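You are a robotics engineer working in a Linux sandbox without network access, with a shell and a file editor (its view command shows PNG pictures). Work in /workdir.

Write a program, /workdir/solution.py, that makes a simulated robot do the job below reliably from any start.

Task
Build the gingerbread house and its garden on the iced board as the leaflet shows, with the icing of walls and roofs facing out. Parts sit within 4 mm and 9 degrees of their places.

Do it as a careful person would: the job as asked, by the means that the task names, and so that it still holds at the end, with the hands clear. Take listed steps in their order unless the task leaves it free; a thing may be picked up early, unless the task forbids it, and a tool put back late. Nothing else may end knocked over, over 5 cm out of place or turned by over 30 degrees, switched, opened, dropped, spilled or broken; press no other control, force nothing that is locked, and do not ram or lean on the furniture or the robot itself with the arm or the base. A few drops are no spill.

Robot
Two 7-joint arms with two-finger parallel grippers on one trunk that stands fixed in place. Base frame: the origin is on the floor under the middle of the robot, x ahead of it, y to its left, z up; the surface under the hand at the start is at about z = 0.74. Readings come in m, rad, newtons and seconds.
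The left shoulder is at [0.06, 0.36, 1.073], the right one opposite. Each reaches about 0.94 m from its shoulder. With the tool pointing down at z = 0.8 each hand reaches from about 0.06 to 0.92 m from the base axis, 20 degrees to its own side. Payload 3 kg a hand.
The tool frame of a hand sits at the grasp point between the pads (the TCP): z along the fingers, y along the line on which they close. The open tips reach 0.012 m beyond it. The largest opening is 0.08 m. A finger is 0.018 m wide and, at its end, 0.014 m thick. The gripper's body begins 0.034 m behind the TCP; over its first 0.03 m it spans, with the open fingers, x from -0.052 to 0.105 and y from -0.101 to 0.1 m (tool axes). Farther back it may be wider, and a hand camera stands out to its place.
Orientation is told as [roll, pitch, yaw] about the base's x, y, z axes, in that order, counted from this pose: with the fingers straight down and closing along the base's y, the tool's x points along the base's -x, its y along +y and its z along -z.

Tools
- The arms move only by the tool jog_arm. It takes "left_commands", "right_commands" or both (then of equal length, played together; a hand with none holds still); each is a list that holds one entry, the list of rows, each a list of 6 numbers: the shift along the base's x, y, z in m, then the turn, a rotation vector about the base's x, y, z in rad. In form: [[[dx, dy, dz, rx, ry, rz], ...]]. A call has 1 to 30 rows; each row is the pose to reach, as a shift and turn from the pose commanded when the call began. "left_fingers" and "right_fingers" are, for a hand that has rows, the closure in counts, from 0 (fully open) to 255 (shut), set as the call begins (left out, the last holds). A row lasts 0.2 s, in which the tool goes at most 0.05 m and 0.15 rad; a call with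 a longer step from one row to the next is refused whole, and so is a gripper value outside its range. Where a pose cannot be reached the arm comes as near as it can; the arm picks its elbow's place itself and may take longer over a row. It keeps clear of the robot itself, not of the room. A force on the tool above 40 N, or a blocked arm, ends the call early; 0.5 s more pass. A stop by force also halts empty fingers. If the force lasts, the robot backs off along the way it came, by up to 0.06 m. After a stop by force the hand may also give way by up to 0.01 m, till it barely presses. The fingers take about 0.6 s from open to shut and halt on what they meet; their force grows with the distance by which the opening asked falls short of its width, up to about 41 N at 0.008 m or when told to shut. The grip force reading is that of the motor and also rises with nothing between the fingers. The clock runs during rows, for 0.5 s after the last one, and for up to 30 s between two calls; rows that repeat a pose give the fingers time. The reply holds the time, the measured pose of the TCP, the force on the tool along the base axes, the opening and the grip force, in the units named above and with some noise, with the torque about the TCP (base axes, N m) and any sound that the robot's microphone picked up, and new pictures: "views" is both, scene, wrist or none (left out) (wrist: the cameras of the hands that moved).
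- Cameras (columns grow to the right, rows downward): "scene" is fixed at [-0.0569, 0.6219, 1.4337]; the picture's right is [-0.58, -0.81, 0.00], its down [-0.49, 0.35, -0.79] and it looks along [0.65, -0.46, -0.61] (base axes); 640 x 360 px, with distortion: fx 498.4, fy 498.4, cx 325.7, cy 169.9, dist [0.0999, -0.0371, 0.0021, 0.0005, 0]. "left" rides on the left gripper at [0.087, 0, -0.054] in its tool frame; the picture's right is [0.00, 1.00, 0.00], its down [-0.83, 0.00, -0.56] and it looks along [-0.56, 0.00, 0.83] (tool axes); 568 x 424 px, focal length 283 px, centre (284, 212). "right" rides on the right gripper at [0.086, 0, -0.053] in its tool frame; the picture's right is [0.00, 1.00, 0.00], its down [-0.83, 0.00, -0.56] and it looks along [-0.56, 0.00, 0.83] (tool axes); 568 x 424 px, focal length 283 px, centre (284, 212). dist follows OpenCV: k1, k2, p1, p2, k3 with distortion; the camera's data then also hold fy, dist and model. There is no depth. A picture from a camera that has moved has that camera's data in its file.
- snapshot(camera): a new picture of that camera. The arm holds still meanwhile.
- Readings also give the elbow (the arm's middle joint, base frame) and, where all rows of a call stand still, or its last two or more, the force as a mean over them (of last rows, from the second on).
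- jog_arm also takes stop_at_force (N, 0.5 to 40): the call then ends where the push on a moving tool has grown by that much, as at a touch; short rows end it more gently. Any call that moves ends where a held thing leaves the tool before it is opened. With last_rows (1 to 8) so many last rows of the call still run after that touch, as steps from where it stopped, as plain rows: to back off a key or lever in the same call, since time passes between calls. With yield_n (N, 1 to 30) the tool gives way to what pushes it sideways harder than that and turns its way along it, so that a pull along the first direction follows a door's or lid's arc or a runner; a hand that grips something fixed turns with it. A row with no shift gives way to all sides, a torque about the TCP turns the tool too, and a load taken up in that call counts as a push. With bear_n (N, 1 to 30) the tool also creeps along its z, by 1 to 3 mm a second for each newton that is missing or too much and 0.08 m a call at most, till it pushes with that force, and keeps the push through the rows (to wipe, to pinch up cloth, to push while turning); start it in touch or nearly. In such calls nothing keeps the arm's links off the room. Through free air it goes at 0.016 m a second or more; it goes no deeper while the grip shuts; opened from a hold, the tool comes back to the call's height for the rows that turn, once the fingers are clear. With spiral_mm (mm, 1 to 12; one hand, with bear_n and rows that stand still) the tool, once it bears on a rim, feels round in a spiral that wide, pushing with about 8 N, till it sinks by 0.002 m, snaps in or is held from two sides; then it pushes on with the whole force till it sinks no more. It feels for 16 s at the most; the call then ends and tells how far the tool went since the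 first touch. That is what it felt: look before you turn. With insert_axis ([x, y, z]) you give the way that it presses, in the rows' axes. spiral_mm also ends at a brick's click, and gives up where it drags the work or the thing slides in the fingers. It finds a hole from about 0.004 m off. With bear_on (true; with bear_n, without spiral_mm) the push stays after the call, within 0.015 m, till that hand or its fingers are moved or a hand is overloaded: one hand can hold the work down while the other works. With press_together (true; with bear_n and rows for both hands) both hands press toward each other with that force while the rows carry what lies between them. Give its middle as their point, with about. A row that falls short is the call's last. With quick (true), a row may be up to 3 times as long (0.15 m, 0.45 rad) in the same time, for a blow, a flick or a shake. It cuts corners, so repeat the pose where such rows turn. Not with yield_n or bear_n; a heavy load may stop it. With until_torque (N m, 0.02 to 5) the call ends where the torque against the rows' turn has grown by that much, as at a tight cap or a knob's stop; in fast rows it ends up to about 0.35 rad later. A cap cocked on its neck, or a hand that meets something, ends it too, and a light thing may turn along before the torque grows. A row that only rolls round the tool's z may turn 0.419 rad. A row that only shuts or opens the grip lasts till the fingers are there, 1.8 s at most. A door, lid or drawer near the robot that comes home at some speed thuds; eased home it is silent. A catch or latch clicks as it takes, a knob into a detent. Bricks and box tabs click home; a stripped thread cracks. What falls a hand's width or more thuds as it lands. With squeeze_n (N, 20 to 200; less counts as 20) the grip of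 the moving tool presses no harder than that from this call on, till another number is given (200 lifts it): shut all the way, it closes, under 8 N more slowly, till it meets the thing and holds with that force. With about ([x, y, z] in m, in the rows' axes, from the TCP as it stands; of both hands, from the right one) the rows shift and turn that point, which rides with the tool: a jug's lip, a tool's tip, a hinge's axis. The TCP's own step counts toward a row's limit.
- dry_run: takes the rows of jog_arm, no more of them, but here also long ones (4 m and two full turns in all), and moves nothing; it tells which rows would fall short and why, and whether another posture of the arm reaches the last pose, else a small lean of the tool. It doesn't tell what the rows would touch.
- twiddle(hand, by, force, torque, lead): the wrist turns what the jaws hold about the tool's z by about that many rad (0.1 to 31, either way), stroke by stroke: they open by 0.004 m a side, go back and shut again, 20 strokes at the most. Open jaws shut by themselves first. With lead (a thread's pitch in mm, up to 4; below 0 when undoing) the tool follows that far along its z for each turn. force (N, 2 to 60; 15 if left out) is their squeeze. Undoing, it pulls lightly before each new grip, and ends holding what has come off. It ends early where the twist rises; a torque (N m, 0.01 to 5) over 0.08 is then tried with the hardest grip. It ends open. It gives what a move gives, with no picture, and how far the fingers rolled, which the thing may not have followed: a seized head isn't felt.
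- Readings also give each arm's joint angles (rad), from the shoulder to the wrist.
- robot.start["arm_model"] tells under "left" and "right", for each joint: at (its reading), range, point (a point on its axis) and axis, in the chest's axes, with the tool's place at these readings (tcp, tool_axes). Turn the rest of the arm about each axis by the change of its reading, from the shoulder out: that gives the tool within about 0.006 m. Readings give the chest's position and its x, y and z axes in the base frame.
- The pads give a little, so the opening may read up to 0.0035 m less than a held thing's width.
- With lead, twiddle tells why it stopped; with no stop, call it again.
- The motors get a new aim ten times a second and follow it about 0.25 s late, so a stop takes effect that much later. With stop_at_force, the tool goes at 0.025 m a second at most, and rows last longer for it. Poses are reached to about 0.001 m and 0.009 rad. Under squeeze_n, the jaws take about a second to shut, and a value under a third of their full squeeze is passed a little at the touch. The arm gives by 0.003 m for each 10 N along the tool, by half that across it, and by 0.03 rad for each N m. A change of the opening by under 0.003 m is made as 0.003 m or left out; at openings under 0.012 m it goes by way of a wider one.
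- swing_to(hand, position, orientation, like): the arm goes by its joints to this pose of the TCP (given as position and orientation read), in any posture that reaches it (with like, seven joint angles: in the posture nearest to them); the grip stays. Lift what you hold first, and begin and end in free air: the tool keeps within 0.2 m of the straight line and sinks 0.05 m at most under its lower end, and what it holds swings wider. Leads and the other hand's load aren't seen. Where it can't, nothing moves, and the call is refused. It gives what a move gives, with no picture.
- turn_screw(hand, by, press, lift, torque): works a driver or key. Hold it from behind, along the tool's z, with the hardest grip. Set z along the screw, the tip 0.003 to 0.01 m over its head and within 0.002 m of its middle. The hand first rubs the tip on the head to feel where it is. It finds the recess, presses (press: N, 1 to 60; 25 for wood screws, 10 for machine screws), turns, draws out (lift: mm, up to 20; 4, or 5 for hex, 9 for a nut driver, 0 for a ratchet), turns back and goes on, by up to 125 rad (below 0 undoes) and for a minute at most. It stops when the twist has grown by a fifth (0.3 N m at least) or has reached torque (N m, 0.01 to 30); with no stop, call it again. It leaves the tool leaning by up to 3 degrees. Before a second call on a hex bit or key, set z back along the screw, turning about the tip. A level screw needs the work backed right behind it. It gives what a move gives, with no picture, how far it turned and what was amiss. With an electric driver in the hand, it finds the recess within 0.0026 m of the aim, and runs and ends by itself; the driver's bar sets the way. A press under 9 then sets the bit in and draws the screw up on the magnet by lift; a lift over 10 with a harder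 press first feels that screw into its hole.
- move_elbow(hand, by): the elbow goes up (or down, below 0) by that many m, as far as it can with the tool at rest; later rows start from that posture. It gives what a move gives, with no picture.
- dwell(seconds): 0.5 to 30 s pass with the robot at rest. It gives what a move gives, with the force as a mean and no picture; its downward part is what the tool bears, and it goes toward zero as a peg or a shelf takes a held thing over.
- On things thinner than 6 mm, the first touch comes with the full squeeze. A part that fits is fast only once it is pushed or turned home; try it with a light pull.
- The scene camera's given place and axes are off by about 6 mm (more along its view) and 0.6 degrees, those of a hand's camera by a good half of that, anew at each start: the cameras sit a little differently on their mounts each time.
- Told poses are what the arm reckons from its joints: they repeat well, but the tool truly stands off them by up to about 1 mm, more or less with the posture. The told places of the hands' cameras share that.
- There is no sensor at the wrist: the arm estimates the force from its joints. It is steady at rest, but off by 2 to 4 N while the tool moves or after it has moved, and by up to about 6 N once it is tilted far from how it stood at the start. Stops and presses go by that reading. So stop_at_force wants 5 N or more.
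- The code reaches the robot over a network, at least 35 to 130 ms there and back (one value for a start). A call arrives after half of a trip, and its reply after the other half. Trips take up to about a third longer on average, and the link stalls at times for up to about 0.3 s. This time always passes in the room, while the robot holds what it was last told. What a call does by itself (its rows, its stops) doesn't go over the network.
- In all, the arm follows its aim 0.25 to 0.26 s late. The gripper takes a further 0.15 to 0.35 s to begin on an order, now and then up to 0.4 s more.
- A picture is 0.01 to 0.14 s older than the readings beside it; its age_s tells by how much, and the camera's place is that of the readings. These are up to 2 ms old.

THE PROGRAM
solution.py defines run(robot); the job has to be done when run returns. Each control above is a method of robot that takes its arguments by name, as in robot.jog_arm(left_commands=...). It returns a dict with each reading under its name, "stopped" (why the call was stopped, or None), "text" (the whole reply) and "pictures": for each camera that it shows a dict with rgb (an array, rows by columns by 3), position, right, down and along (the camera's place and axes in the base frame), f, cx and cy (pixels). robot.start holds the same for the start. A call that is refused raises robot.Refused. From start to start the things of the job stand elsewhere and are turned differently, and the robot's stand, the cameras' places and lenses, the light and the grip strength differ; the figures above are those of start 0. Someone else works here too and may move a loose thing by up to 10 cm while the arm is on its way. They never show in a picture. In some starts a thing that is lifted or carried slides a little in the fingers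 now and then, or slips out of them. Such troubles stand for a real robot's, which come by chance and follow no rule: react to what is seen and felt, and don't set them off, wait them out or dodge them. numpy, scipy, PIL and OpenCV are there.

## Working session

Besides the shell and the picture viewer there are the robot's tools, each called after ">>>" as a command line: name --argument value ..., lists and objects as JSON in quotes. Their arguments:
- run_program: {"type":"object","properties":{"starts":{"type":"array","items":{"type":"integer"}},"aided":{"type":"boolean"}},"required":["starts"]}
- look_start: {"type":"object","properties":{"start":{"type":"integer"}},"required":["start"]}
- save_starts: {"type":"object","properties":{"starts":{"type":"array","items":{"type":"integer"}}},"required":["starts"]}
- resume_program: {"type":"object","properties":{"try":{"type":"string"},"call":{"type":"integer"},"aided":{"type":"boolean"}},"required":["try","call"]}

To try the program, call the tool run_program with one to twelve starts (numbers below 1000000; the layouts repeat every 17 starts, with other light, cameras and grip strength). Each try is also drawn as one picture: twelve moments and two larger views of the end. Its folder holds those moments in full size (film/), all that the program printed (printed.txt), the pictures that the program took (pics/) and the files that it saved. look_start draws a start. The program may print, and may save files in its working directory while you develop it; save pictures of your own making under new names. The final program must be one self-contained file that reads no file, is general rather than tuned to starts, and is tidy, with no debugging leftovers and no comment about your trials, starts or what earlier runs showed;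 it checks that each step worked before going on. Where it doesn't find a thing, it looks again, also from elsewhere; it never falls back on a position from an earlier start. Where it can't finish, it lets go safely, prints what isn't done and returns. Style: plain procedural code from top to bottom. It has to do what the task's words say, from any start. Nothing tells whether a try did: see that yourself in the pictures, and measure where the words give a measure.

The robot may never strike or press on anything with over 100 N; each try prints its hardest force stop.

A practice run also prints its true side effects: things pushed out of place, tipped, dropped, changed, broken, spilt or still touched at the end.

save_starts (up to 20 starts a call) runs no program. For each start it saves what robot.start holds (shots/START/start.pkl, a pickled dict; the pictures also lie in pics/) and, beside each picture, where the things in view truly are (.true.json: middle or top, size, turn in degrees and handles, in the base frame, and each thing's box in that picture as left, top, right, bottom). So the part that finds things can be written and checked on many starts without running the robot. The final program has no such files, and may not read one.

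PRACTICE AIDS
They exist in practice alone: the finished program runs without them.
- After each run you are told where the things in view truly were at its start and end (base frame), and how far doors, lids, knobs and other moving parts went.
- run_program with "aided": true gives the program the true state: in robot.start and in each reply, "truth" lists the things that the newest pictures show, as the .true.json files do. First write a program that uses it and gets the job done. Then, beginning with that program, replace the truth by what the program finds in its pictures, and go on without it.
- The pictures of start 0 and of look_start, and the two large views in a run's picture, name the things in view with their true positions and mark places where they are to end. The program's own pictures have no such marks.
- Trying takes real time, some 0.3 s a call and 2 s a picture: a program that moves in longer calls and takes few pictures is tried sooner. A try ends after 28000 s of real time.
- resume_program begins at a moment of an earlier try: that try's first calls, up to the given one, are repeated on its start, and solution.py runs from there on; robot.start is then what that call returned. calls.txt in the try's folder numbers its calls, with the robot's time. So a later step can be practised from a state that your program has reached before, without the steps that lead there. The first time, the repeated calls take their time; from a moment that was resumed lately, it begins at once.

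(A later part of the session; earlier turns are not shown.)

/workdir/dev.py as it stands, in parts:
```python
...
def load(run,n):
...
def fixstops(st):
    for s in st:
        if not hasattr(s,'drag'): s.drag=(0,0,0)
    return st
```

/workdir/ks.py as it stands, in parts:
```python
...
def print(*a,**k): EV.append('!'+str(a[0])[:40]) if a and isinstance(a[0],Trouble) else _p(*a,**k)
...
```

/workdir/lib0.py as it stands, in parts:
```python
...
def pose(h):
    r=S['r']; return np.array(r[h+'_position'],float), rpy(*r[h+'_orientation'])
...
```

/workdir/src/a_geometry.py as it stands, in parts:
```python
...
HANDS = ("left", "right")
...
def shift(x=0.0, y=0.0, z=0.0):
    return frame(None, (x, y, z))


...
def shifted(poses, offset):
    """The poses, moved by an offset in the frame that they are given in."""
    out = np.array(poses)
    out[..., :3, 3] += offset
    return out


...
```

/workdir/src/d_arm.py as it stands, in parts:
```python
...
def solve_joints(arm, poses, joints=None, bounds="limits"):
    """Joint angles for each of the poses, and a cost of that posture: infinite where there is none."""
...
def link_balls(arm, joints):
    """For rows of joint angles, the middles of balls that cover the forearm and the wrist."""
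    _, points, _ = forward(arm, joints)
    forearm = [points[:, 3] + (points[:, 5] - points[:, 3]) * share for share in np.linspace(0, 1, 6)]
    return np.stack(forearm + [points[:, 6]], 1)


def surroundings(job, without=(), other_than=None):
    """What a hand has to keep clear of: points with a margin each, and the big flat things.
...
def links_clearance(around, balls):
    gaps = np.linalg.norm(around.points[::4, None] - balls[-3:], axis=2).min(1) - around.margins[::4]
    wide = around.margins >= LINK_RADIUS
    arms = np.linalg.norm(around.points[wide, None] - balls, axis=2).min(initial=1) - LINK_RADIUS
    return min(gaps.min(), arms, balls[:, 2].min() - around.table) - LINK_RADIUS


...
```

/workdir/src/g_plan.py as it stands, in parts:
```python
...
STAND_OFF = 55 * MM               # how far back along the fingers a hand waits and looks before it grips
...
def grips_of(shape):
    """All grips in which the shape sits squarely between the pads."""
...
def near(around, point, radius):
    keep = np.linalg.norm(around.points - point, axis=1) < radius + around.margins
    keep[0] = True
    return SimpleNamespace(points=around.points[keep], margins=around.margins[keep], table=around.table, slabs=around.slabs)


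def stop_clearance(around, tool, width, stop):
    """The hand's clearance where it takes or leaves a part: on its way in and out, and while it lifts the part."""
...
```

View /workdir/runs/019_start122/film.png

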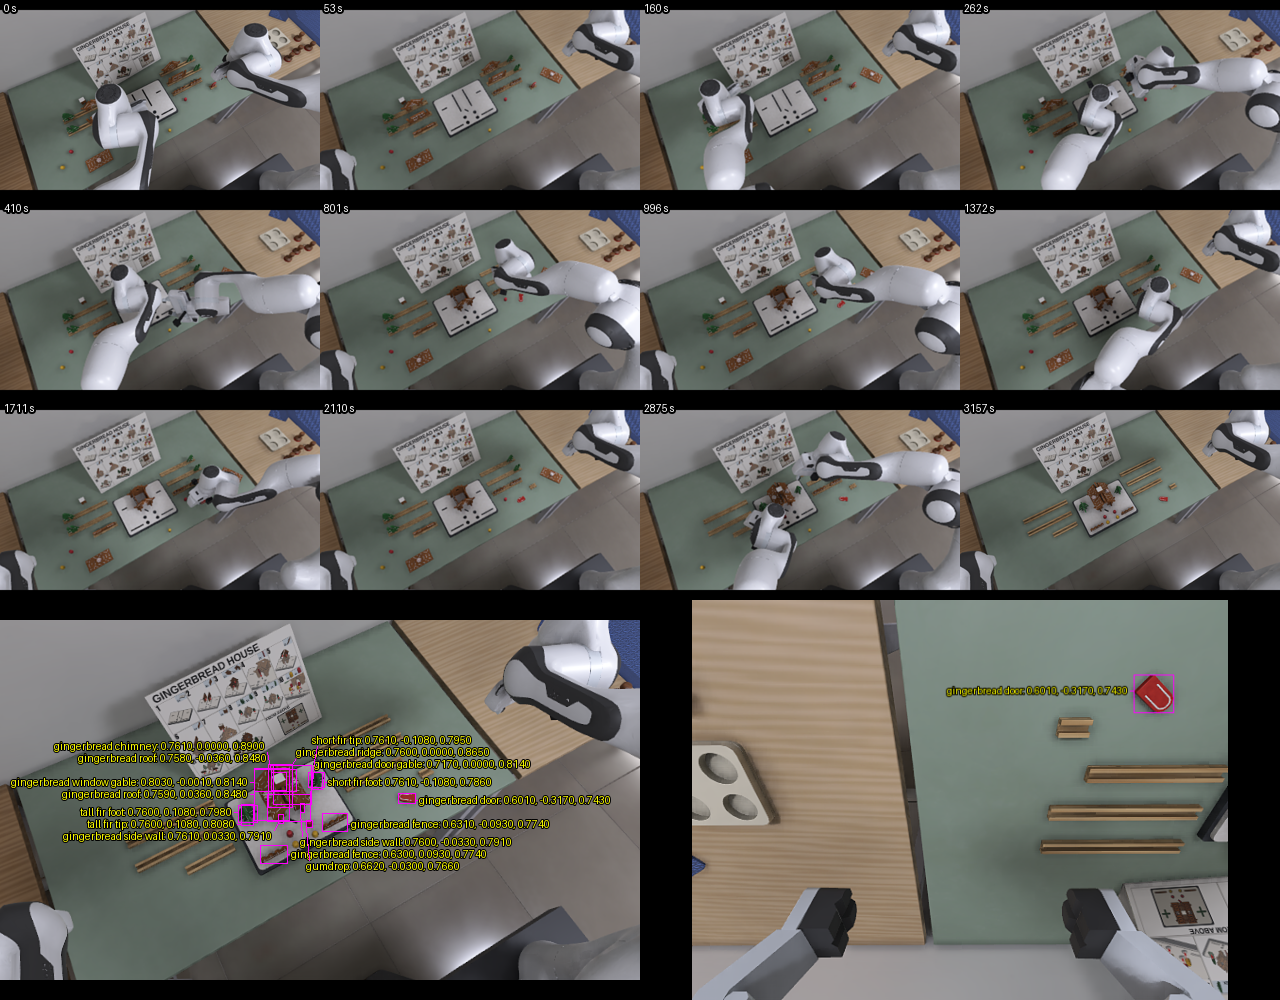

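```bash
cd /workdir && ls runs/019_start122/film | head -20; grep -n "gumdrop" runs/019_start122/log.txt | cut -c1-170 | tail -24; cat t31.py t34.py dev.py
```

```text
00_0s.png
01_53s.png
02_160s.png
03_262s.png
04_410s.png
05_801s.png
06_996s.png
07_1372s.png
08_1711s.png
09_2110s.png
10_2875s.png
11_3157s.png
242:[896 2024s]   try without ['red gumdrop', 'fence', 'fence'] False
243:[896 2024s]   try without ['red gumdrop', 'fence', 'fence', 'yellow gumdrop'] False
244:[896 2024s]   try without ['red gumdrop', 'fence', 'fence', 'yellow gumdrop', 'short fir foot'] False
253:[944 2130s]   try without ['red gumdrop'] False
254:[944 2130s]   try without ['red gumdrop', 'fence'] False
255:[944 2130s]   try without ['red gumdrop', 'fence', 'fence'] False
256:[944 2130s]   try without ['red gumdrop', 'fence', 'fence', 'yellow gumdrop'] False
257:[944 2130s]   try without ['red gumdrop', 'fence', 'fence', 'yellow gumdrop', 'short fir foot'] False
352:[1287 2786s] STEP left red gumdrop
353:[1287 2786s] PLAN red gumdrop 2s l w17 p[ 0  0 21] z[ 0.71 -0.01 -0.71] c1.2 g6.1 s0.0 > l w17 p[ 0  0 21] z[ 0.67  0.22 -0.71] c2.9 g2.4 s0.5 GOAL
360:[1319 2842s]   PLACED red gumdrop s0.86 n165 MOVED from 0.42/2 [ 0.2  0.4 -5. ][ 0. -0.  0.] TRUE[ 24.7 407.5 -14.7] yaw65.0 tilt0
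361:[1319 2842s] STEP right red gumdrop
362:[1319 2842s] PLAN red gumdrop 1s l w17 p[ 0  2 21] z[-0.49 -0.11 -0.87] c1.1 g3.8 s0.0 > l w17 p[ 0  2 21] z[ 0.48  0.15 -0.87] c2.2 g3.5 s0.5 GOAL
370:[1350 2897s]   PLACED red gumdrop s0.93 n105 MOVED from 0.26/6 [ 0.9 -0.2 -5. ][ 0. -0.  0.] TRUE[-0.9  0.2 -0.7] yaw-110.0 tilt0
371:[1350 2897s] STEP left yellow gumdrop
372:[1350 2897s] PLAN yellow gumdrop 3s l w17 p[ 0 -5 19] z[ 0. -0. -1.] c0.8 g8.0 s0.0 > l w17 p[ 0 -5 19] z[-0. -0. -1.] c1.4 g5.5 s0.5 GOAL
379:[1379 2952s]   PLACED yellow gumdrop s0.95 n117 MOVED from 0.44/2 [-0.1  0.4 -5. ][ 0. -0. -0.] TRUE[ 34.  -60.5  -0.7] yaw-110.0 tilt0
380:[1379 2952s] STEP right yellow gumdrop
381:[1379 2952s] PLAN yellow gumdrop 1s l w17 p[ 0  5 19] z[-0. -0. -1.] c0.9 g8.0 s0.0 > l w17 p[ 0  5 19] z[-0. -0. -1.] c1.4 g5.5 s0.5 GOAL
388:[1408 2999s]   PLACED yellow gumdrop s0.93 n109 MOVED from 0.21/5 [-0.5  0.4 -5. ][ 0. -0.  0.] TRUE[34.5 -0.5 -0.7] yaw-110.0 tilt0
421:[1495 3157s] END left red gumdrop [ 0.2  0.4 -0. ][ 0. -0.  0.]
422:[1495 3157s] END right red gumdrop [ 0.9 -0.2 -0. ][ 0. -0.  0.]
423:[1495 3157s] END left yellow gumdrop [-0.1  0.4 -0. ][ 0. -0. -0.]
424:[1495 3157s] END right yellow gumdrop [-0.5  0.4 -0. ][ 0. -0.  0.]
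from dev import *
import sys
for a in sys.argv[1:]:
    run,n=a.split(':');job,vs,d=load(run,f'{int(n):04d}_plan');part=job.parts[d['part']];stops=fixstops(d['stops'])
    for it in range(4):
        t=time.time();P=find_plan(job,part,stops);mover=part
        if P is None: mover,P=clearing_plan(job,part,stops,spare_parts(job))
        print(a,mover and mover['kind'],P and (desc(P.first),P.last and desc(P.last),P.last and P.last.stop.pose[:3,3]),round(time.time()-t))
        if P is None or mover is part or not P.last: break
        mover['pose']=P.last.stop.pose
from dev import *
import sys
for n in sys.argv[2].split(','):
    job,vs,d=load(sys.argv[1],f'{int(n):04d}_plan');part=job.parts[d['part']];stops=fixstops(d['stops'])
    around=surroundings(job,[part]);grips=grips_of(part['shape'])
    print(n,part['pose'][:3,3],'up',part['pose'][:3,2],'n',part['pose'][:3,1],len(grips))
    S=first_holds(job,part,around);E=all_holds(job,grips,stops,around);print(len(S),len(E),len(waiting_stops(job,part,around)))
    for h in varied(S,8): print('  S',desc(h),h.grip[:3,2].round(2))
    for h in varied(E,8): print('  E',desc(h),h.grip[:3,2].round(2))
    print(sum(hands_fit_together(a,b) for a in varied(S,40) for b in varied(E,60) if a.hand!=b.hand))
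import glob,pickle,time,json
for f in sorted(glob.glob('/workdir/src/*.py')): exec(compile(open(f).read(),f,'exec'))
np.set_printoptions(suppress=True,linewidth=170,precision=3)
def mk(pic,bal=np.ones(3),M=np.eye(4)): return with_known(make_view(pic,bal),[])
def ld(f): return pickle.load(open(f,'rb'))
def truthpose(t):
    n=t['name'].replace('gingerbread ','');c=np.array(t['centre']);y=t['yaw']*DEG
    if n=='roof': return n,shift(c[0],c[1],0.743)@turn(z=y+90*DEG)@turn(x=-90*DEG)@shift(z=-0.031)
    if n=='gumdrop': return 'red gumdrop',shift(c[0],c[1],0.74)
    return n,shift(c[0],c[1],t['foot_top_z'][0])@turn(z=y)
def overlay(v,items,k=3,crop=None,creases=False,pad=25):
    im=cv2.resize(np.clip(v['image'],0,255).astype(np.uint8),None,fx=k,fy=k,interpolation=cv2.INTER_CUBIC);al=[]
    for sh,T in items:
        e=visible_edges(sh,T,v,creases);px=project(v,carry(T,e['rows'][:,:3]));al.append(px)
        for p,o in zip(px,e['outline']): cv2.circle(im,tuple(np.round((p+0.5)*k-0.5).astype(int)),0 if k<3 else 1,(0,255,255) if o else (255,255,0),-1)
    if crop and sum(map(len,al)):
        al=np.vstack(al);a=np.maximum(al.min(0)-pad,0).astype(int)*k;b=(al.max(0)+pad).astype(int)*k;im=im[a[1]:b[1],a[0]:b[0]]
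    return im[::-1,::-1]
def sheet(ims,name,W=1700):
    rows=[];cur=[];w=0
    for im in ims:
        if cur and w+im.shape[1]>W: rows.append(cur);cur=[];w=0
        cur.append(im);w+=im.shape[1]
    rows.append(cur);out=np.zeros((sum(max(i.shape[0] for i in r) for r in rows),max(sum(i.shape[1] for i in r) for r in rows),3),np.uint8);y=0
    for r in rows:
        x=0
        for im in r: out[y:y+im.shape[0],x:x+im.shape[1]]=im;x+=im.shape[1]
        y+=max(i.shape[0] for i in r)
    cv2.imwrite(f'/workdir/pics/{name}.png',out[...,::-1])
ML=from_twist(np.array([2.1,-1.8,3.9,-1.4,1.2,-0.6])/1000);MR=from_twist(np.array([1.1,-4.9,6.4,-3.7,2.4,1.3])/1000)
def v9(n,h):
    d=ld(f'runs/009_start59/{n}.pkl');return mk(d['pic'],[1/1.06,1,1/.965] if h=='l' else [1,1,1],ML if h=='l' else MR),d
def tool(r,h): return frame(Rotation.from_euler('xyz',r[h+'_orientation']).as_matrix()@np.diag([-1.,1,-1]),r[h+'_position'])
def truths(s):
    out=[]
    for f in glob.glob(f'/workdir/shots/{s%17}/pics/*.true.json'):
        for t in json.load(open(f))['things']:
            if not any(t['name']==o['name'] and t['centre']==o['centre'] for o in out): out.append(t)
    return out
def survey(s):
    d=ld(sorted(glob.glob(f'/workdir/runs/*_start{s}/survey.pkl'))[-1])
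    full=lambda v: dict(v,**{k:x for k,x in make_view(v['picture'],d['balance'][v['hand']]).items() if k in('image','maps')})
    job=SimpleNamespace(robot=None,reading=d['reading'],table=d['board'][2,3]-BOARD_HEIGHT,board=dict(shape=BOARD,pose=d['board']),parts=[],held=dict.fromkeys(HANDS),in_hand={},random=np.random.default_rng(1),arms=d['arms'],mount=d['mount'],balance=d['balance'],lens=d['lens'])
    job.bias={h:np.zeros(3) for h in HANDS};job.offset=dict(job.bias);job.fixtures=[job.board];job.aim={h:tool_pose(job,h) for h in HANDS}
    return job,[full(v) for v in d['close']],[full(v) for v in d['views']]
def img(v,k=1): return cv2.resize(np.clip(v['image'],0,255).astype(np.uint8)[::-1,::-1],None,fx=k,fy=k,interpolation=cv2.INTER_AREA)
def scene(s):
    job,c,v=survey(s);F=ld(f'found{s}.pkl');job.fixtures.append(dict(shape=LEAFLET,pose=F[-1][1],margin=3*MM))
    job.parts=[dict(kind=k,shape=SHAPES[k],pose=settled(job,SHAPES[k],T)) for k,T in F[:-1]];job.fixtures+=racks_under(job,job.parts)
    job.setbacks={h:[] for h in HANDS};job.stands=[];job.width={}
    return job
def desc(h,base=None):
    T=(h.stop.pose if base is None else base)@h.grip
    return f"{h.hand[0]} w{h.width*1000:.0f} p{(h.grip[:3,3]*1000).round().astype(int)} z{T[:3,2].round(2)} c{h.cost:.1f}"+(f" g{h.gap*1000:.1f} s{h.stop.cost:.1f}" if hasattr(h,'gap') else '')
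def upto(s,n):
    job=scene(s)
    for i,st in enumerate(STEPS):
        goal=job.board['pose']@st['pose']
        part=min([p for p in job.parts if p['kind']==st['kind'] and 'done' not in p],key=lambda p:np.linalg.norm((p['pose']-goal)[:3,3]-(0,np.sign(st['pose'][1,3]),0)))
        if part['shape']['plate']: job.stands.append(shift(*part['pose'][:2,3],job.table+RACK_FLOOR)@turn(z=np.arctan2(part['pose'][1,0],part['pose'][0,0])))
        if i==n: return job,part,st,goal
        part['pose']=goal;part['done']=1
def load(run,n):
    f=sorted(glob.glob(f'/workdir/runs/{run}/d{n:04d}_*.pkl' if isinstance(n,int) else f'/workdir/runs/{run}/d{n}*.pkl'))[0];d=ld(f)
    job=SimpleNamespace(robot=None,random=np.random.default_rng(1),watching=None,overview=[],doubts=[],**{k:d[k] for k in('reading','table','in_hand','width','stands','mount','balance','lens','arms','aim','setbacks')})
    for h in HANDS: job.arms[h].setdefault('ranges',np.array(ld('/workdir/shots/0/start.pkl')['arm_model'][h]['range']))
    for k in('offset','bias','sag'): setattr(job,k,d.get(k,{h:np.zeros(3) for h in HANDS}))
    job.parts=[dict(kind=k,shape=SHAPES[k],pose=T) for k,T in d['parts']];job.held={h:job.parts[i[0]] if i else None for h,i in d['held'].items()}
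    job.board=dict(shape=BOARD,pose=d['board']);job.leaflet=dict(shape=LEAFLET,pose=d['leaflet'],margin=3*MM);job.fixtures=[job.leaflet,job.board]
    for T,b in d['racks']: job.fixtures.append(dict(shape=rack_shape(b[0,0]/MM,b[1,0]/MM),pose=T))
    vs=[]
    for v in d['views']:
        p=dict(v['picture'],rgb=cv2.imdecode(v['picture']['rgb'],1)[...,::-1]);m=make_view(p,job.balance[v['hand']]);vs.append(dict(v,picture=p,image=m['image'],maps=m['maps']))
    return job,vs,d
def tw(T): t=to_twist(T);return f"{(t[:3]*1000).round(1)}{np.degrees(t[3:]).round(1)}"
def rel(a,b): return f"{((a[:3,3]-b[:3,3])*1000).round(1)}{np.degrees(rotation_vector(a@inverse(b))).round(1)}"
def fixstops(st):
    for s in st:
        if not hasattr(s,'drag'): s.drag=(0,0,0)
    return st
```

```bash
cd /workdir && export OMP_NUM_THREADS=1 OPENBLAS_NUM_THREADS=1; python t34.py 019_start122 218,272; cat src/b_kit.py
```

```text
218 [ 0.64  -0.41   0.744] up [0. 0. 1.] n [ 1.     0.021 -0.   ] 1364
177 6 24
  S r w6 p[ 0  0 37] z[ 0. -0. -1.] c0.1 g8.0 s0.0 [ 0.  0. -1.]
  S r w6 p[-3  0 38] z[-0.01  0.5  -0.87] c0.2 g8.0 s0.0 [-0.5   0.   -0.87]
  S r w6 p[ 0  0 35] z[-0.02  0.87 -0.5 ] c0.5 g8.0 s0.0 [-0.87  0.   -0.5 ]
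  S r w6 p[-4  0 41] z[ 0.01 -0.71 -0.71] c0.6 g8.0 s0.0 [ 0.71  0.   -0.71]
  S r w25 p[ 0 -1 29] z[-0.26 -0.01 -0.97] c0.9 g8.0 s0.0 [ 0.   -0.26 -0.97]
  S r w6 p[-1  0 27] z[ 0.01 -0.5  -0.87] c0.9 g6.5 s0.0 [ 0.5   0.   -0.87]
  S r w25 p[ 0 -1 29] z[-0.26 -0.01 -0.97] c0.9 g8.0 s0.0 [ 0.   -0.26 -0.97]
  S r w6 p[14  0 31] z[-0.01  0.5  -0.87] c1.0 g8.0 s0.0 [-0.5   0.   -0.87]
  E l w6 p[-6  0 38] z[ 0.71  0.5  -0.5 ] c0.9 g4.7 s0.0 [ 0.87  0.   -0.5 ]
  E l w6 p[ 6  0 38] z[ 0.71  0.5  -0.5 ] c1.9 g4.7 s1.0 [-0.87  0.   -0.5 ]
0
272 [ 0.6   -0.315  0.743] up [ 0.919 -0.394 -0.   ] n [-0. -0. -1.] 1364
13 6 30
  S l w25 p[  0 -12   7] z[ 0.65 -0.28 -0.71] c4.3 g0.9 s0.0 [0.   0.71 0.71]
  S r w25 p[ 0 -8 32] z[-0. -0. -1.] c2.8 g0.9 s0.0 [-0.  1. -0.]
  S r w25 p[ 0 -8 32] z[-0. -0. -1.] c2.8 g0.9 s0.0 [-0.  1. -0.]
  S r w25 p[ 0 -8 10] z[-0. -0. -1.] c3.0 g0.9 s0.0 [-0.  1. -0.]
  S r w25 p[ 0 -8 10] z[-0. -0. -1.] c3.0 g0.9 s0.0 [-0.  1. -0.]
  S r w25 p[  0 -11  10] z[-0.46  0.2  -0.87] c3.2 g0.9 s0.0 [-0.    0.87 -0.5 ]
  S r w50 p[ -3 -10  25] z[ 0.1   0.24 -0.97] c3.6 g0.9 s0.0 [-0.26  0.97  0.  ]
  S r w25 p[  0 -12   7] z[ 0.65 -0.28 -0.71] c4.8 g0.9 s0.0 [0.   0.71 0.71]
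  E l w6 p[-6  0 38] z[ 0.71  0.5  -0.5 ] c0.9 g4.7 s0.0 [ 0.87  0.   -0.5 ]
  E l w6 p[ 6  0 38] z[ 0.71  0.5  -0.5 ] c1.9 g4.7 s1.0 [-0.87  0.   -0.5 ]
2
# ---------------------------------------------------------------------------------------------------
# The kit. A plate's frame lies in the middle of its lower edge: x along it, z up, the icing toward -y.
# The board's frame lies in the middle of its iced top: x toward the house, y toward the tall fir.
# ---------------------------------------------------------------------------------------------------

BOARD_HEIGHT = 22 * MM
SLOT_DEPTH = 8 * MM
HOUSE_X = 40
ABOUT_FACE = turn(z=np.pi)
ICING_UP = turn(x=-90 * DEG)
DOOR_SLOT = shift(-27.1 * MM, 5 * MM) @ turn(z=35 * DEG)


def board_shape():
    def ring(points):
        return [(x, -y) for x, y in points]

    rounded = [(sx * (98 + 12 * np.cos(a)), sy * (133 + 12 * np.sin(a)))
               for sx, sy in ((1, 1), (-1, 1), (-1, -1), (1, -1))
               for a in np.linspace(0, np.pi / 2, 5)[::sx * sy]]
    door = carry(DOOR_SLOT, np.array([(x, y, 0) for x, y in rectangle(-13.5, 13.5, -4, 4)]) * MM)[:, :2] / MM
    holes = [ring(door)]
    for s in (1, -1):
        holes += [ring(rectangle(HOUSE_X - 59, HOUSE_X + 59, s * 29, s * 37)),
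                  ring(rectangle(HOUSE_X - 4, HOUSE_X + 4, s * 92, s * 124)),
                  ring(rectangle(-94, -86, s * 55, s * 131)),
                  polygon(10.6, 8, -58, s * 30), polygon(10.6, 8, -92, s * 30)]
    return make_shape([prism([rounded] + holes, -8, 0, "white", LYING), block(-116, 116, -151, 151, -22, -8)], 2 * MM)


def across(*points):
    """Pinches from the left edge to the right edge at these points (x, z) of the right edge."""
    return [((-x, 0, z), (x, 0, z)) for x, z in points]


def both_sides(*pinches):
    """Pinches in a plate's plane, each from a point (x, z) to another, and their mirror images."""
    return list({((s * x0, 0, z0), (s * x1, 0, z1)) for x0, z0, x1, z1 in pinches for s in (1, -1)})


def plate(half, pinches, colour="brown", holes=(), twins=()):
    """A plate. Pinches are pairs of points on its rim for the fingers, and twins are poses that serve as well."""
    return make_shape([prism([mirrored(half)] + list(holes), -3, 3, colour)], colour=colour, plate=True,
                      pinches=sorted(pinches), twins=[np.eye(4), *twins], rests=[ICING_UP, ICING_UP @ ABOUT_FACE])


def arch(radius, z):
    return [(radius * np.sin(a), z + radius * np.cos(a)) for a in np.linspace(0, np.pi / 2, 5)]


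def notch(x, z, depth):
    """An 8 mm notch at x in an edge at height z, with its bevelled mouth, walked toward +x."""
    mouth = z + 1.5 * np.sign(depth)
    return [(x - 5.5, z), (x - 4, mouth), (x - 4, z + depth), (x + 4, z + depth), (x + 4, mouth), (x + 5.5, z)]


def gable(foot, holes=(), pinches=()):
    upper = [(47, 0), (47, 41.5), (63.5, 57.8), (59.2, 62.1), (57.2, 61.8), (50.2, 57.3), (4.5, 103), (4, 101),
             (4, 93), (0, 93)]
    return plate(foot + notch(33, 0, 33.5) + upper, both_sides((45.5, -1.5, 59.2, 62.1), *pinches), holes=holes)


def fir_tip(tiers, top, cut):
    return plate([(0, cut)] + notch(0, 0, cut)[3:] + [(15, 0)] + tiers + [top, (0, top[1])],
                 across(*tiers[1::2]), "green", twins=[ABOUT_FACE])


def fir_foot(tiers, prong, cut):
    raised = [(x, z + 8) for x, z in tiers]
    return plate([(0, 0), (15, 0)] + raised + [prong] + notch(0, prong[1], cut - prong[1])[:2:-1] + [(0, cut)],
                 across((15, 8), *raised[1::2]), "green", twins=[ABOUT_FACE])


def gumdrop(colour):
    return make_shape([prism([polygon(8.6, 20)], 0, 18, colour, LYING), prism([polygon(8.6, 20)], 18, 24.4, colour, LYING, 0.63)],
                      colour=colour, plate=False, pinches=across((8.6, 8), (8.6, 14)),
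                      twins=[turn(z=angle * DEG) for angle in range(0, 360, 18)], rests=[np.eye(4)])


def roof():
    knob = [((11 * np.cos(a), -11, 31 + 11 * np.sin(a)), (-11 * np.cos(a), -11, 31 - 11 * np.sin(a)))
            for a in np.arange(0, 180, 30) * DEG]
    return make_shape([block(-62.5, 62.5, -3, 3, 0, 62, "brown"), prism([polygon(11, 20, 0, 31)], -17, -3, "white")],
                      colour="brown", plate=False, pinches=knob + both_sides((0, 0, 0, 62), (25, 0, 25, 62)),
                      twins=[np.eye(4), shift(z=62 * MM) @ turn(y=np.pi)], rests=[ICING_UP])


def chimney():
    """The chimney is soft: a full squeeze would dent it."""
    body = prism([mirrored([(0, 9)] + notch(0, 0, 9)[3:] + [(13, 0), (13, 36), (0, 36)])], -11, 11, "brown")
    pinches = across((13, 10), (13, 19), (13.7, 33))
    pinches += [((0, -y, z), (0, y, z)) for y, z in ((11, 19), (11.7, 33))] + [((0, 0, 0), (0, 0, 39.7))]
    return make_shape([body, block(-13.7, 13.7, -11.7, 11.7, 36, 39.7, "white")], colour="brown", plate=False,
                      pinches=pinches, twins=[np.eye(4), ABOUT_FACE], rests=[np.eye(4)], soft=True)


def rack_shape(x0, x1):
    rails = [block(x0, x1, -10, -4, 0, 12, "brown"), block(x0, x1, 4, 10, 0, 12, "brown")]
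    return make_shape(rails + [block(x0, x1, -4, 4, 0, 4, "brown")], 2 * MM)


TALL_TIERS = [(15, 14.5), (29, 14.5), (16, 38.5), (24, 38.5), (13, 62.5), (18.5, 62.5)]
SHORT_TIERS = [(15, 10.5), (25, 10.5), (14, 28), (20.7, 28), (11.5, 44.5), (16, 44.5)]
BOARD = board_shape()
LEAFLET = make_shape([block(-210, 210, 0, 3, 0, 297, "any")], 3 * MM)
LEAFLET_LEAN = turn(z=-90 * DEG) @ turn(x=-30 * DEG)
LEAFLET_BOUND = shift(0.13, 0, -BOARD_HEIGHT) @ LEAFLET_LEAN    # the leaflet stands no nearer to the board than this
UNSEEN_HEIGHT = 0.11                                            # nothing else on the table is taller than this
SHAPES = {
    "side wall": plate([(0, 0), (58, 0), (58, 74)] + notch(43, 74, -33.5)[::-1] + [(0, 74)],
                       both_sides((0, 0, 0, 74), (14, 0, 14, 74), (28, 0, 28, 74), (52, 0, 52, 74)),
                       holes=[rectangle(8, 26, 32, 52.5), rectangle(-26, -8, 32, 52.5)]),
    "door gable": gable(arch(13, 30) + [(13, 0)], pinches=[(13, 18, 47, 18), (13, 8, 47, 8)]),
    "window gable": gable([(0, 0)], [polygon(10.3, 12, 0, 60)]),
    "door": plate([(0, 0), (12.5, 0)] + arch(12.5, 37.2)[::-1],
                  across((12.5, 10), (12.5, 20), (12.5, 32)) + both_sides((0, 0, 0, 49.7)), "red", twins=[ABOUT_FACE]),
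    "roof": roof(),
    "ridge": plate([(0, 0)] + notch(43, 0, 8) + [(60, 0), (60, 38), (14.5, 38), (12.5, 33), (0, 33)],
                   both_sides((0, 0, 0, 33), (25, 0, 25, 38), (52, 0, 52, 38)), twins=[ABOUT_FACE]),
    "chimney": chimney(),
    "tall fir foot": fir_foot(TALL_TIERS, (8.5, 87), 43.5),
    "short fir foot": fir_foot(SHORT_TIERS, (8.5, 65), 33),
    "tall fir tip": fir_tip(TALL_TIERS, (2, 92), 37),
    "short fir tip": fir_tip(SHORT_TIERS, (2, 66), 26),
    "red gumdrop": gumdrop("red"),
    "yellow gumdrop": gumdrop("yellow"),
    "fence": plate([(0, 0), (37, 0), (37, 33), (30, 40), (23, 33), (23, 24), (17, 24), (17, 33), (10, 40), (3, 33),
                    (3, 24), (0, 24)], both_sides((10, 0, 10, 40), (30, 0, 30, 40)) + across((37, 12), (37, 24)),
                   twins=[ABOUT_FACE]),
}


def step(name, kind, place, heading, rise, rests_on=(), lean=0, covers=()):
    """A step of the leaflet: a part's place on the board, and from how high it has to come straight down."""
    pose = shift(*np.array(place) * MM) @ turn(z=heading * DEG) @ turn(x=lean * DEG)
    return dict(name=name, kind=kind, pose=pose, rise=rise * MM, rests_on=rests_on, needs={*rests_on, *covers})


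WALLS, GABLES = ("left wall", "right wall"), ("front gable", "rear gable")
STEPS = [
    step("left wall", "side wall", (HOUSE_X, 33, -8), 180, 8),
    step("right wall", "side wall", (HOUSE_X, -33, -8), 0, 8),
    step("rear gable", "window gable", (HOUSE_X + 43, 0, 0), 90, 66, WALLS),
    step("front gable", "door gable", (HOUSE_X - 43, 0, 0), -90, 66, WALLS),
    step("door", "door", (-27.1, 5, -8), 35, 8),
    step("left roof", "roof", (HOUSE_X, 52, 59.3), 180, 8, GABLES, -45),
    step("right roof", "roof", (HOUSE_X, -52, 59.3), 0, 8, GABLES, -45),
    step("ridge", "ridge", (HOUSE_X, 0, 84.2), 0, 22, GABLES),
    step("chimney", "chimney", (HOUSE_X, 0, 108.3), 90, 15, ("ridge",), covers=("left roof", "right roof")),
    step("tall fir foot", "tall fir foot", (HOUSE_X, 108, -8), -90, 8),
    step("short fir foot", "short fir foot", (HOUSE_X, -108, -8), -90, 8),
    step("tall fir tip", "tall fir tip", (HOUSE_X, 108, 0), 0, 79, ("tall fir foot",)),
    step("short fir tip", "short fir tip", (HOUSE_X, -108, 0), 0, 57, ("short fir foot",)),
    step("left red gumdrop", "red gumdrop", (-58, 30, -8), 0, 8),
    step("right red gumdrop", "red gumdrop", (-58, -30, -8), 0, 8),
    step("left yellow gumdrop", "yellow gumdrop", (-92, 30, -8), 0, 8),
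    step("right yellow gumdrop", "yellow gumdrop", (-92, -30, -8), 0, 8),
    step("left fence", "fence", (-90, 93, -8), -90, 8),
    step("right fence", "fence", (-90, -93, -8), -90, 8),
]
```

View /workdir/runs/019_start122/film/11_3157s.png

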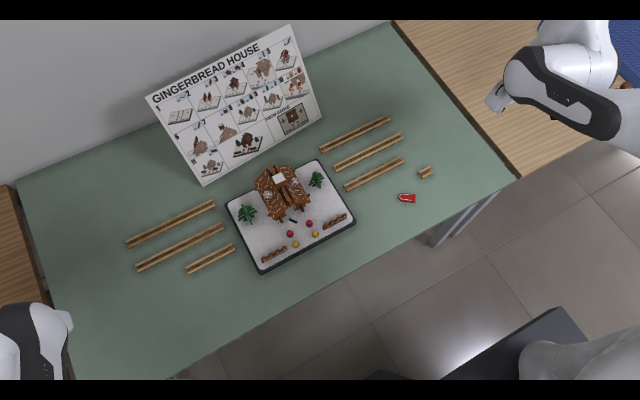

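```bash
cd /workdir && export OMP_NUM_THREADS=1 OPENBLAS_NUM_THREADS=1; cat > t40.py <<'E'
from dev import *
import sys
job,vs,d=load(sys.argv[1],f'{int(sys.argv[2]):04d}_plan');part=job.parts[d['part']];stops=fixstops(d['stops'])
around=surroundings(job,[part]);grips=grips_of(part['shape'])
for hand in HANDS:
  out=[]
  for stop in stops:
    zone=near(around,stop.pose[:3,3],.35)
    for g in grips:
        T=stop.pose@g.grip
        if T[2,2]>.1: continue
        gap=stop_clearance(zone,T,g.width,stop)
        if gap>0:
            J,c=solve_joints(job.arms[hand],T[None]);c2=[solve_joints(job.arms[hand],M[None],J)[1][0] for M in(T@shift(z=-STAND_OFF),shifted(T,stop.lift))]
            out.append((gap,f"{hand} w{g.width*1e3:.0f} p{(g.grip[:3,3]*1e3).round()} z{T[:3,2].round(2)} x{T[:3,0].round(2)} gap{gap*1e3:.1f} c{c[0]:.1f} {np.round(c2,1)} J{J[0].round(2)} L{links_clearance(zone,link_balls(job.arms[hand],J)[0])*1e3:.0f}"))
  for o in sorted(out)[::-1][:int(sys.argv[3])]: print(o[1])
  print(job.arms[hand]['limits'].T)
E
python t40.py 019_start122 218 14; grep "PLAN door " runs/019*/log.txt runs/01[48]*/log.txt | grep -v "gable\|None" | cut -c1-200
```

```text
left w6 p[-10.   0.  41.] z[ 0.71  0.5  -0.5 ] x[0.41 0.29 0.87] gap6.5 c0.2 [0.2 0.2] J[ 0.89  0.95 -0.25  1.53 -1.22  0.89 -0.84] L15
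left w6 p[10.  0. 41.] z[ 0.71  0.5  -0.5 ] x[0.41 0.29 0.87] gap6.5 c0.2 [0.2 0.2] J[ 0.89  0.95 -0.25  1.53 -1.22  0.89 -0.84] L15
left w6 p[-6.  0. 38.] z[ 0.71  0.5  -0.5 ] x[0.41 0.29 0.87] gap4.7 c0.2 [0.2 0.2] J[ 0.88  0.96 -0.25  1.52 -1.22  0.88 -0.84] L13
left w6 p[ 6.  0. 38.] z[ 0.71  0.5  -0.5 ] x[0.41 0.29 0.87] gap4.7 c0.2 [0.2 0.2] J[ 0.88  0.96 -0.25  1.52 -1.22  0.88 -0.84] L13
left w6 p[ 7.  0. 45.] z[ 0.58  0.41 -0.71] x[0.58 0.41 0.71] gap2.6 c0.2 [0.1 0.1] J[ 0.8   0.88 -0.22  1.56 -0.98  0.72 -1.08] L16
left w6 p[-7.  0. 45.] z[ 0.58  0.41 -0.71] x[0.58 0.41 0.71] gap2.6 c0.2 [0.1 0.1] J[ 0.8   0.88 -0.22  1.56 -0.98  0.72 -1.08] L16
left w6 p[-10.   0.  34.] z[ 0.58  0.41 -0.71] x[0.58 0.41 0.71] gap0.5 c0.2 [0.1 0.1] J[ 0.81  0.9  -0.22  1.56 -0.98  0.72 -1.07] L13
left w6 p[10.  0. 34.] z[ 0.58  0.41 -0.71] x[0.58 0.41 0.71] gap0.5 c0.2 [0.1 0.1] J[ 0.81  0.9  -0.22  1.56 -0.98  0.72 -1.07] L13
left w6 p[ 1.  0. 46.] z[ 0.71  0.5  -0.5 ] x[0.41 0.29 0.87] gap0.4 c0.2 [0.2 0.2] J[ 0.88  0.94 -0.25  1.53 -1.22  0.88 -0.85] L16
left w6 p[-1.  0. 46.] z[ 0.71  0.5  -0.5 ] x[0.41 0.29 0.87] gap0.4 c0.2 [0.2 0.2] J[ 0.88  0.94 -0.25  1.53 -1.22  0.88 -0.85] L16
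left w6 p[-10.   0.  43.] z[ 0.41  0.29 -0.87] x[0.71 0.5  0.5 ] gap0.4 c0.1 [0.1 0.1] J[ 0.71  0.86 -0.15  1.58 -0.66  0.64 -1.39] L10
left w6 p[10.  0. 43.] z[ 0.41  0.29 -0.87] x[0.71 0.5  0.5 ] gap0.4 c0.1 [0.1 0.1] J[ 0.71  0.86 -0.15  1.58 -0.66  0.64 -1.39] L10
left w6 p[-4.  0. 41.] z[ 0.58  0.41 -0.71] x[0.58 0.41 0.71] gap0.4 c0.2 [0.1 0.1] J[ 0.8   0.89 -0.22  1.56 -0.98  0.72 -1.08] L12
left w6 p[ 4.  0. 41.] z[ 0.58  0.41 -0.71] x[0.58 0.41 0.71] gap0.4 c0.2 [0.1 0.1] J[ 0.8   0.89 -0.22  1.56 -0.98  0.72 -1.08] L12
[[-2.762 -1.628 -2.762  0.66  -2.762  0.2   -3.548]
 [ 2.762  1.628  2.762  2.937  2.762  3.024  1.977]]
right w6 p[-10.   0.  41.] z[ 0.71  0.5  -0.5 ] x[0.41 0.29 0.87] gap6.5 cinf [inf inf] J[ 1.41  1.17 -0.94  1.72  2.76  0.52 -3.55] L26
right w6 p[10.  0. 41.] z[ 0.71  0.5  -0.5 ] x[0.41 0.29 0.87] gap6.5 cinf [inf inf] J[ 1.41  1.17 -0.94  1.72  2.76  0.52 -3.55] L26
right w6 p[-6.  0. 38.] z[ 0.71  0.5  -0.5 ] x[0.41 0.29 0.87] gap4.7 cinf [inf inf] J[ 1.28  1.07 -0.79  1.65  2.75  0.41 -3.55] L22
right w6 p[ 6.  0. 38.] z[ 0.71  0.5  -0.5 ] x[0.41 0.29 0.87] gap4.7 cinf [inf inf] J[ 1.28  1.07 -0.79  1.65  2.75  0.41 -3.55] L22
right w6 p[ 7.  0. 45.] z[ 0.58  0.41 -0.71] x[0.58 0.41 0.71] gap2.6 cinf [inf inf] J[ 0.26  0.78  0.33  2.03  0.26  0.2  -3.55] L1
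right w6 p[-7.  0. 45.] z[ 0.58  0.41 -0.71] x[0.58 0.41 0.71] gap2.6 cinf [inf inf] J[ 0.26  0.78  0.33  2.03  0.26  0.2  -3.55] L1
right w6 p[-10.   0.  34.] z[ 0.58  0.41 -0.71] x[0.58 0.41 0.71] gap0.5 cinf [inf inf] J[ 0.26  0.79  0.33  2.03  0.25  0.2  -3.55] L-10
right w6 p[10.  0. 34.] z[ 0.58  0.41 -0.71] x[0.58 0.41 0.71] gap0.5 cinf [inf inf] J[ 0.26  0.79  0.33  2.03  0.25  0.2  -3.55] L-10
right w6 p[ 1.  0. 46.] z[ 0.71  0.5  -0.5 ] x[0.41 0.29 0.87] gap0.4 cinf [inf inf] J[ 1.07  0.95 -0.55  1.57  2.63  0.28 -3.55] L23
right w6 p[-1.  0. 46.] z[ 0.71  0.5  -0.5 ] x[0.41 0.29 0.87] gap0.4 cinf [inf inf] J[ 1.08  0.95 -0.55  1.57  2.63  0.28 -3.55] L23
right w6 p[-10.   0.  43.] z[ 0.41  0.29 -0.87] x[0.71 0.5  0.5 ] gap0.4 cinf [inf inf] J[ 0.38  0.8   0.12  1.85 -0.25  0.2  -3.07] L11
right w6 p[10.  0. 43.] z[ 0.41  0.29 -0.87] x[0.71 0.5  0.5 ] gap0.4 cinf [inf inf] J[ 0.38  0.8   0.12  1.85 -0.25  0.2  -3.07] L11
right w6 p[-4.  0. 41.] z[ 0.58  0.41 -0.71] x[0.58 0.41 0.71] gap0.4 cinf [inf inf] J[ 0.27  0.79  0.32  2.01  0.26  0.2  -3.55] L-1
right w6 p[ 4.  0. 41.] z[ 0.58  0.41 -0.71] x[0.58 0.41 0.71] gap0.4 cinf [inf inf] J[ 0.27  0.79  0.32  2.01  0.26  0.2  -3.55] L-1
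[[-2.762 -1.628 -2.762  0.66  -2.762  0.2   -3.548]
 [ 2.762  1.628  2.762  2.937  2.762  3.024  1.977]]
runs/019_start121/log.txt:[213 402s] PLAN door 2s l w6 p[-6  0 38] z[ 0.07 -0.87 -0.49] c2.6 g5.4 s1.1 > l w6 p[-6  0 38] z[ 0.71  0.5  -0.5 ] c3.3 g5.2 s0.0 GOAL
runs/019_start124/log.txt:[228 428s] PLAN door 3s r w6 p[ 1  0 37] z[-0.   -0.71 -0.71] c0.4 g8.0 s0.0 > r w6 p[ 1  0 37] z[ 0.    0.71 -0.71] c1.0 g6.1 s0.0 REST
runs/019_start124/log.txt:[257 480s] PLAN door 1s l w6 p[-7  0 45] z[ 0.    0.71 -0.71] c0.9 g8.0 s0.0 > l w6 p[-7  0 45] z[ 0.58  0.4  -0.71] c1.6 g3.3 s0.0 GOAL
runs/019_start126/log.txt:[443 747s] PLAN door 1s l w6 p[-7  0 45] z[ 0.06 -0.71 -0.7 ] c2.2 g8.0 s0.6 > l w6 p[-7  0 45] z[ 0.58  0.41 -0.71] c3.0 g2.9 s0.0 GOAL
runs/019_start128/log.txt:[215 405s] PLAN door 2s l w6 p[-7  0 45] z[-0.01 -0.71 -0.71] c1.0 g8.0 s0.0 > l w6 p[-7  0 45] z[ 0.58  0.41 -0.71] c2.0 g2.6 s0.0 GOAL
runs/019_start128/log.txt:[304 571s] PLAN door 0s l w6 p[-6  0 38] z[ 0.41  0.29 -0.87] c1.3 g4.5 s0.0 > l w6 p[-6  0 38] z[ 0.71  0.5  -0.5 ] c2.1 g5.0 s0.0 GOAL
runs/019_start134/log.txt:[220 421s] PLAN door 1s l w6 p[ 7  0 45] z[ 0.06 -0.71 -0.7 ] c2.2 g8.0 s0.6 > l w6 p[ 7  0 45] z[ 0.58  0.41 -0.71] c4.1 g2.5 s1.0 GOAL
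runs/014_start0/log.txt:[183 354s] PLAN door 4s l w6 p[-6  0 38] z[ 0.07 -0.87 -0.49] c2.6 g5.6 s1.1 > l w6 p[-6  0 38] z[ 0.71  0.5  -0.5 ] c3.3 g4.9 s0.0 GOAL
runs/014_start22/log.txt:[188 361s] PLAN door 6s r w6 p[ 1  0 37] z[-0.01 -0.71 -0.71] c0.4 g8.0 s0.0 > r w6 p[ 1  0 37] z[-0.    0.71 -0.71] c1.0 g6.1 s0.0 REST
runs/014_start22/log.txt:[219 419s] PLAN door 4s l w6 p[-7  0 45] z[-0.    0.71 -0.71] c0.9 g8.0 s0.0 > l w6 p[-7  0 45] z[ 0.58  0.41 -0.71] c1.6 g3.2 s0.0 GOAL
runs/014_start36/log.txt:[190 366s] PLAN door 4s l w6 p[ 6  0 38] z[ 0.08 -0.87 -0.49] c2.7 g5.2 s1.1 > l w6 p[ 6  0 38] z[ 0.71  0.5  -0.5 ] c4.4 g4.8 s1.0 GOAL
runs/014_start36/log.txt:[237 454s] PLAN door 8s r w6 p[ 3  0 36] z[ 0.   -0.26 -0.97] c0.2 g8.0 s0.0 > r w6 p[ 3  0 36] z[ 0.    0.26 -0.97] c0.3 g8.0 s0.0 REST
runs/014_start36/log.txt:[266 516s] PLAN door 4s l w6 p[-10   0  43] z[-0.01 -0.5  -0.87] c1.1 g8.0 s0.0 > l w6 p[-10   0  43] z[ 0.41  0.29 -0.87] c2.5 g0.7 s0.0 GOAL
runs/014_start9/log.txt:[212 413s] PLAN door 4s l w6 p[-7  0 45] z[ 0.01 -0.71 -0.71] c1.1 g8.0 s0.0 > l w6 p[-7  0 45] z[ 0.58  0.41 -0.71] c2.1 g2.6 s0.0 GOAL
runs/018_start104/log.txt:[213 435s] PLAN door 4s l w6 p[-6  0 38] z[ 0.07 -0.87 -0.49] c2.6 g5.7 s1.1 > l w6 p[-6  0 38] z[ 0.71  0.5  -0.5 ] c3.3 g5.0 s0.0 GOAL
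```

```bash
cd /workdir && grep -n "STEP chimney" runs/019_start124/log.txt | head -3; awk '/STEP chimney/{c++} c>=1&&c<=4' runs/019_start124/log.txt | sed -E 's/\[ +/[/g; s/ +\]/]/g; s/  +/ /g' | cut -c1-190
```

```text
106:[421 738s] STEP chimney
124:[558 986s] STEP chimney
137:[601 1099s] STEP chimney
[421 738s] STEP chimney
[421 738s] PLAN chimney 1s l w27 p[0 0 30] z[0. 0. -1.] c0.8 g6.3 s0.6 > l w27 p[0 0 30] z[0. -0. -1.] c0.8 g8.0 s0.0 GOAL
[426 748s] watch [477.1 -186. 1050.3][103.9 113.5 88.5]
[427 749s] grip s0.87 c1.0 n150 stay/2 [0.1 0.1 -0.2][-0.1 -0.1 -0.] TRUE[-1.2 0. 0.5] yaw43.0 tilt0
[432 759s] opening 0.0249 F [-0.8, 0.2, 0.8]
[439 770s] held s0.72 n161 stay/4 ch [0. -0.1 -0.][-0. -0. -0.] goal [-0.5 0.4 35.][0. 0. 0.2] TRUE[-0.3 -0.2 0.] yaw-90.0 tilt0
[442 773s] held s0.70 n128 stay/5 ch [0. -0.2 -0.][-0. -0. -0.] goal [0.3 0.2 18.5][-0. -0. 0.2] TRUE[-0. -0. 0.5] yaw-90.0 tilt0
[445 777s] held s0.65 n97 stay/5 ch [-0. -0.2 -0.][-0. -0. -0.] goal [-0. -0.3 0.3][-0. -0. 0.2] TRUE[-0.7 0.6 -0.3] yaw-90.0 tilt0
[449 782s] TROUBLE the chimney has not stayed where it was let go s0.01 n146
[485 848s] REVIEW chimney lost s0.00
[485 848s] search chimney s0.00 [665.6 -1. 775.][0.2 91.4 -2.7]
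[485 848s] search chimney s0.10 [685.1 21.1 858.2][93.9 -59. -49.5]
[485 848s] NEAR [0.66 -0. 0.78] 5s missing ['chimney'] 1
[518 917s] search chimney None
[518 917s] search chimney None
[518 917s] NEAR [0.67 0.01 0.85] 3s missing ['chimney'] 0
[558 986s] search chimney s0.75 [569. 219.5 752.6][-65.9 69.1 69.1]
[558 986s] TABLE 1s missing [] 0
[558 986s] STEP chimney
[558 986s] PLAN chimney 5s None
[558 986s] try without ['tall fir foot'] False
[558 986s] try without ['tall fir foot', 'yellow gumdrop'] False
[558 986s] try without ['tall fir foot', 'yellow gumdrop', 'red gumdrop'] False
[558 986s] try without ['tall fir foot', 'yellow gumdrop', 'red gumdrop', 'tall fir tip'] False
[558 986s] try without ['tall fir foot', 'yellow gumdrop', 'red gumdrop', 'tall fir tip', 'fence'] False
[558 986s] ROUGH chimney 6s l w46 p[-5 -1 20] z[-0.18 -0.08 -0.98] c0.3 g4.6 s0.0
[563 1028s] grip s0.83 c1.0 n148 MOVED from 0.55/2 [-0.9 -0.4 -2.2][1.3 -0. 0.5] TRUE[-0. 0. 1.9] yaw-92.0 tilt88
[566 1034s] opening 0.0448 F [-1.2, -0.5, 1.3]
[567 1036s] SETDOWN left
[601 1099s] search chimney s0.84 [517.1 337.1 752.7][-3.6 -89.8 -3.7]
[601 1099s] NEAR [0.51 0.32 0.76] 2s missing [] 0
[601 1099s] STEP chimney
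[601 1099s] PLAN chimney 0s r w23 p[7 0 31] z[0.5 -0.04 -0.87] c2.3 g3.5 s0.0 > r w23 p[7 0 31] z[0. 0.87 -0.5] c2.9 g5.6 s0.0 GOAL
[607 1122s] watch [663.6 179.5 963.2][110. -0.2 0.1]
[608 1123s] TROUBLE the chimney is not where it was s0.00 n132
[639 1182s] NEAR [0.5 0.34 0.76] 1s missing [] 0
[639 1182s] STEP chimney
[639 1182s] PLAN chimney 0s r w23 p[7 0 31] z[0.5 -0.04 -0.87] c3.3 g3.5 s0.0 > r w23 p[7 0 31] z[0. 0.87 -0.5] c4.9 g5.6 s0.0 GOAL
[645 1205s] watch [753.1 154. 963.2][107.1 -28.9 -20.]
[646 1206s] TROUBLE the chimney is not where it was s0.00 n129
[676 1265s] NEAR [0.5 0.34 0.76] 1s missing [] 0
```

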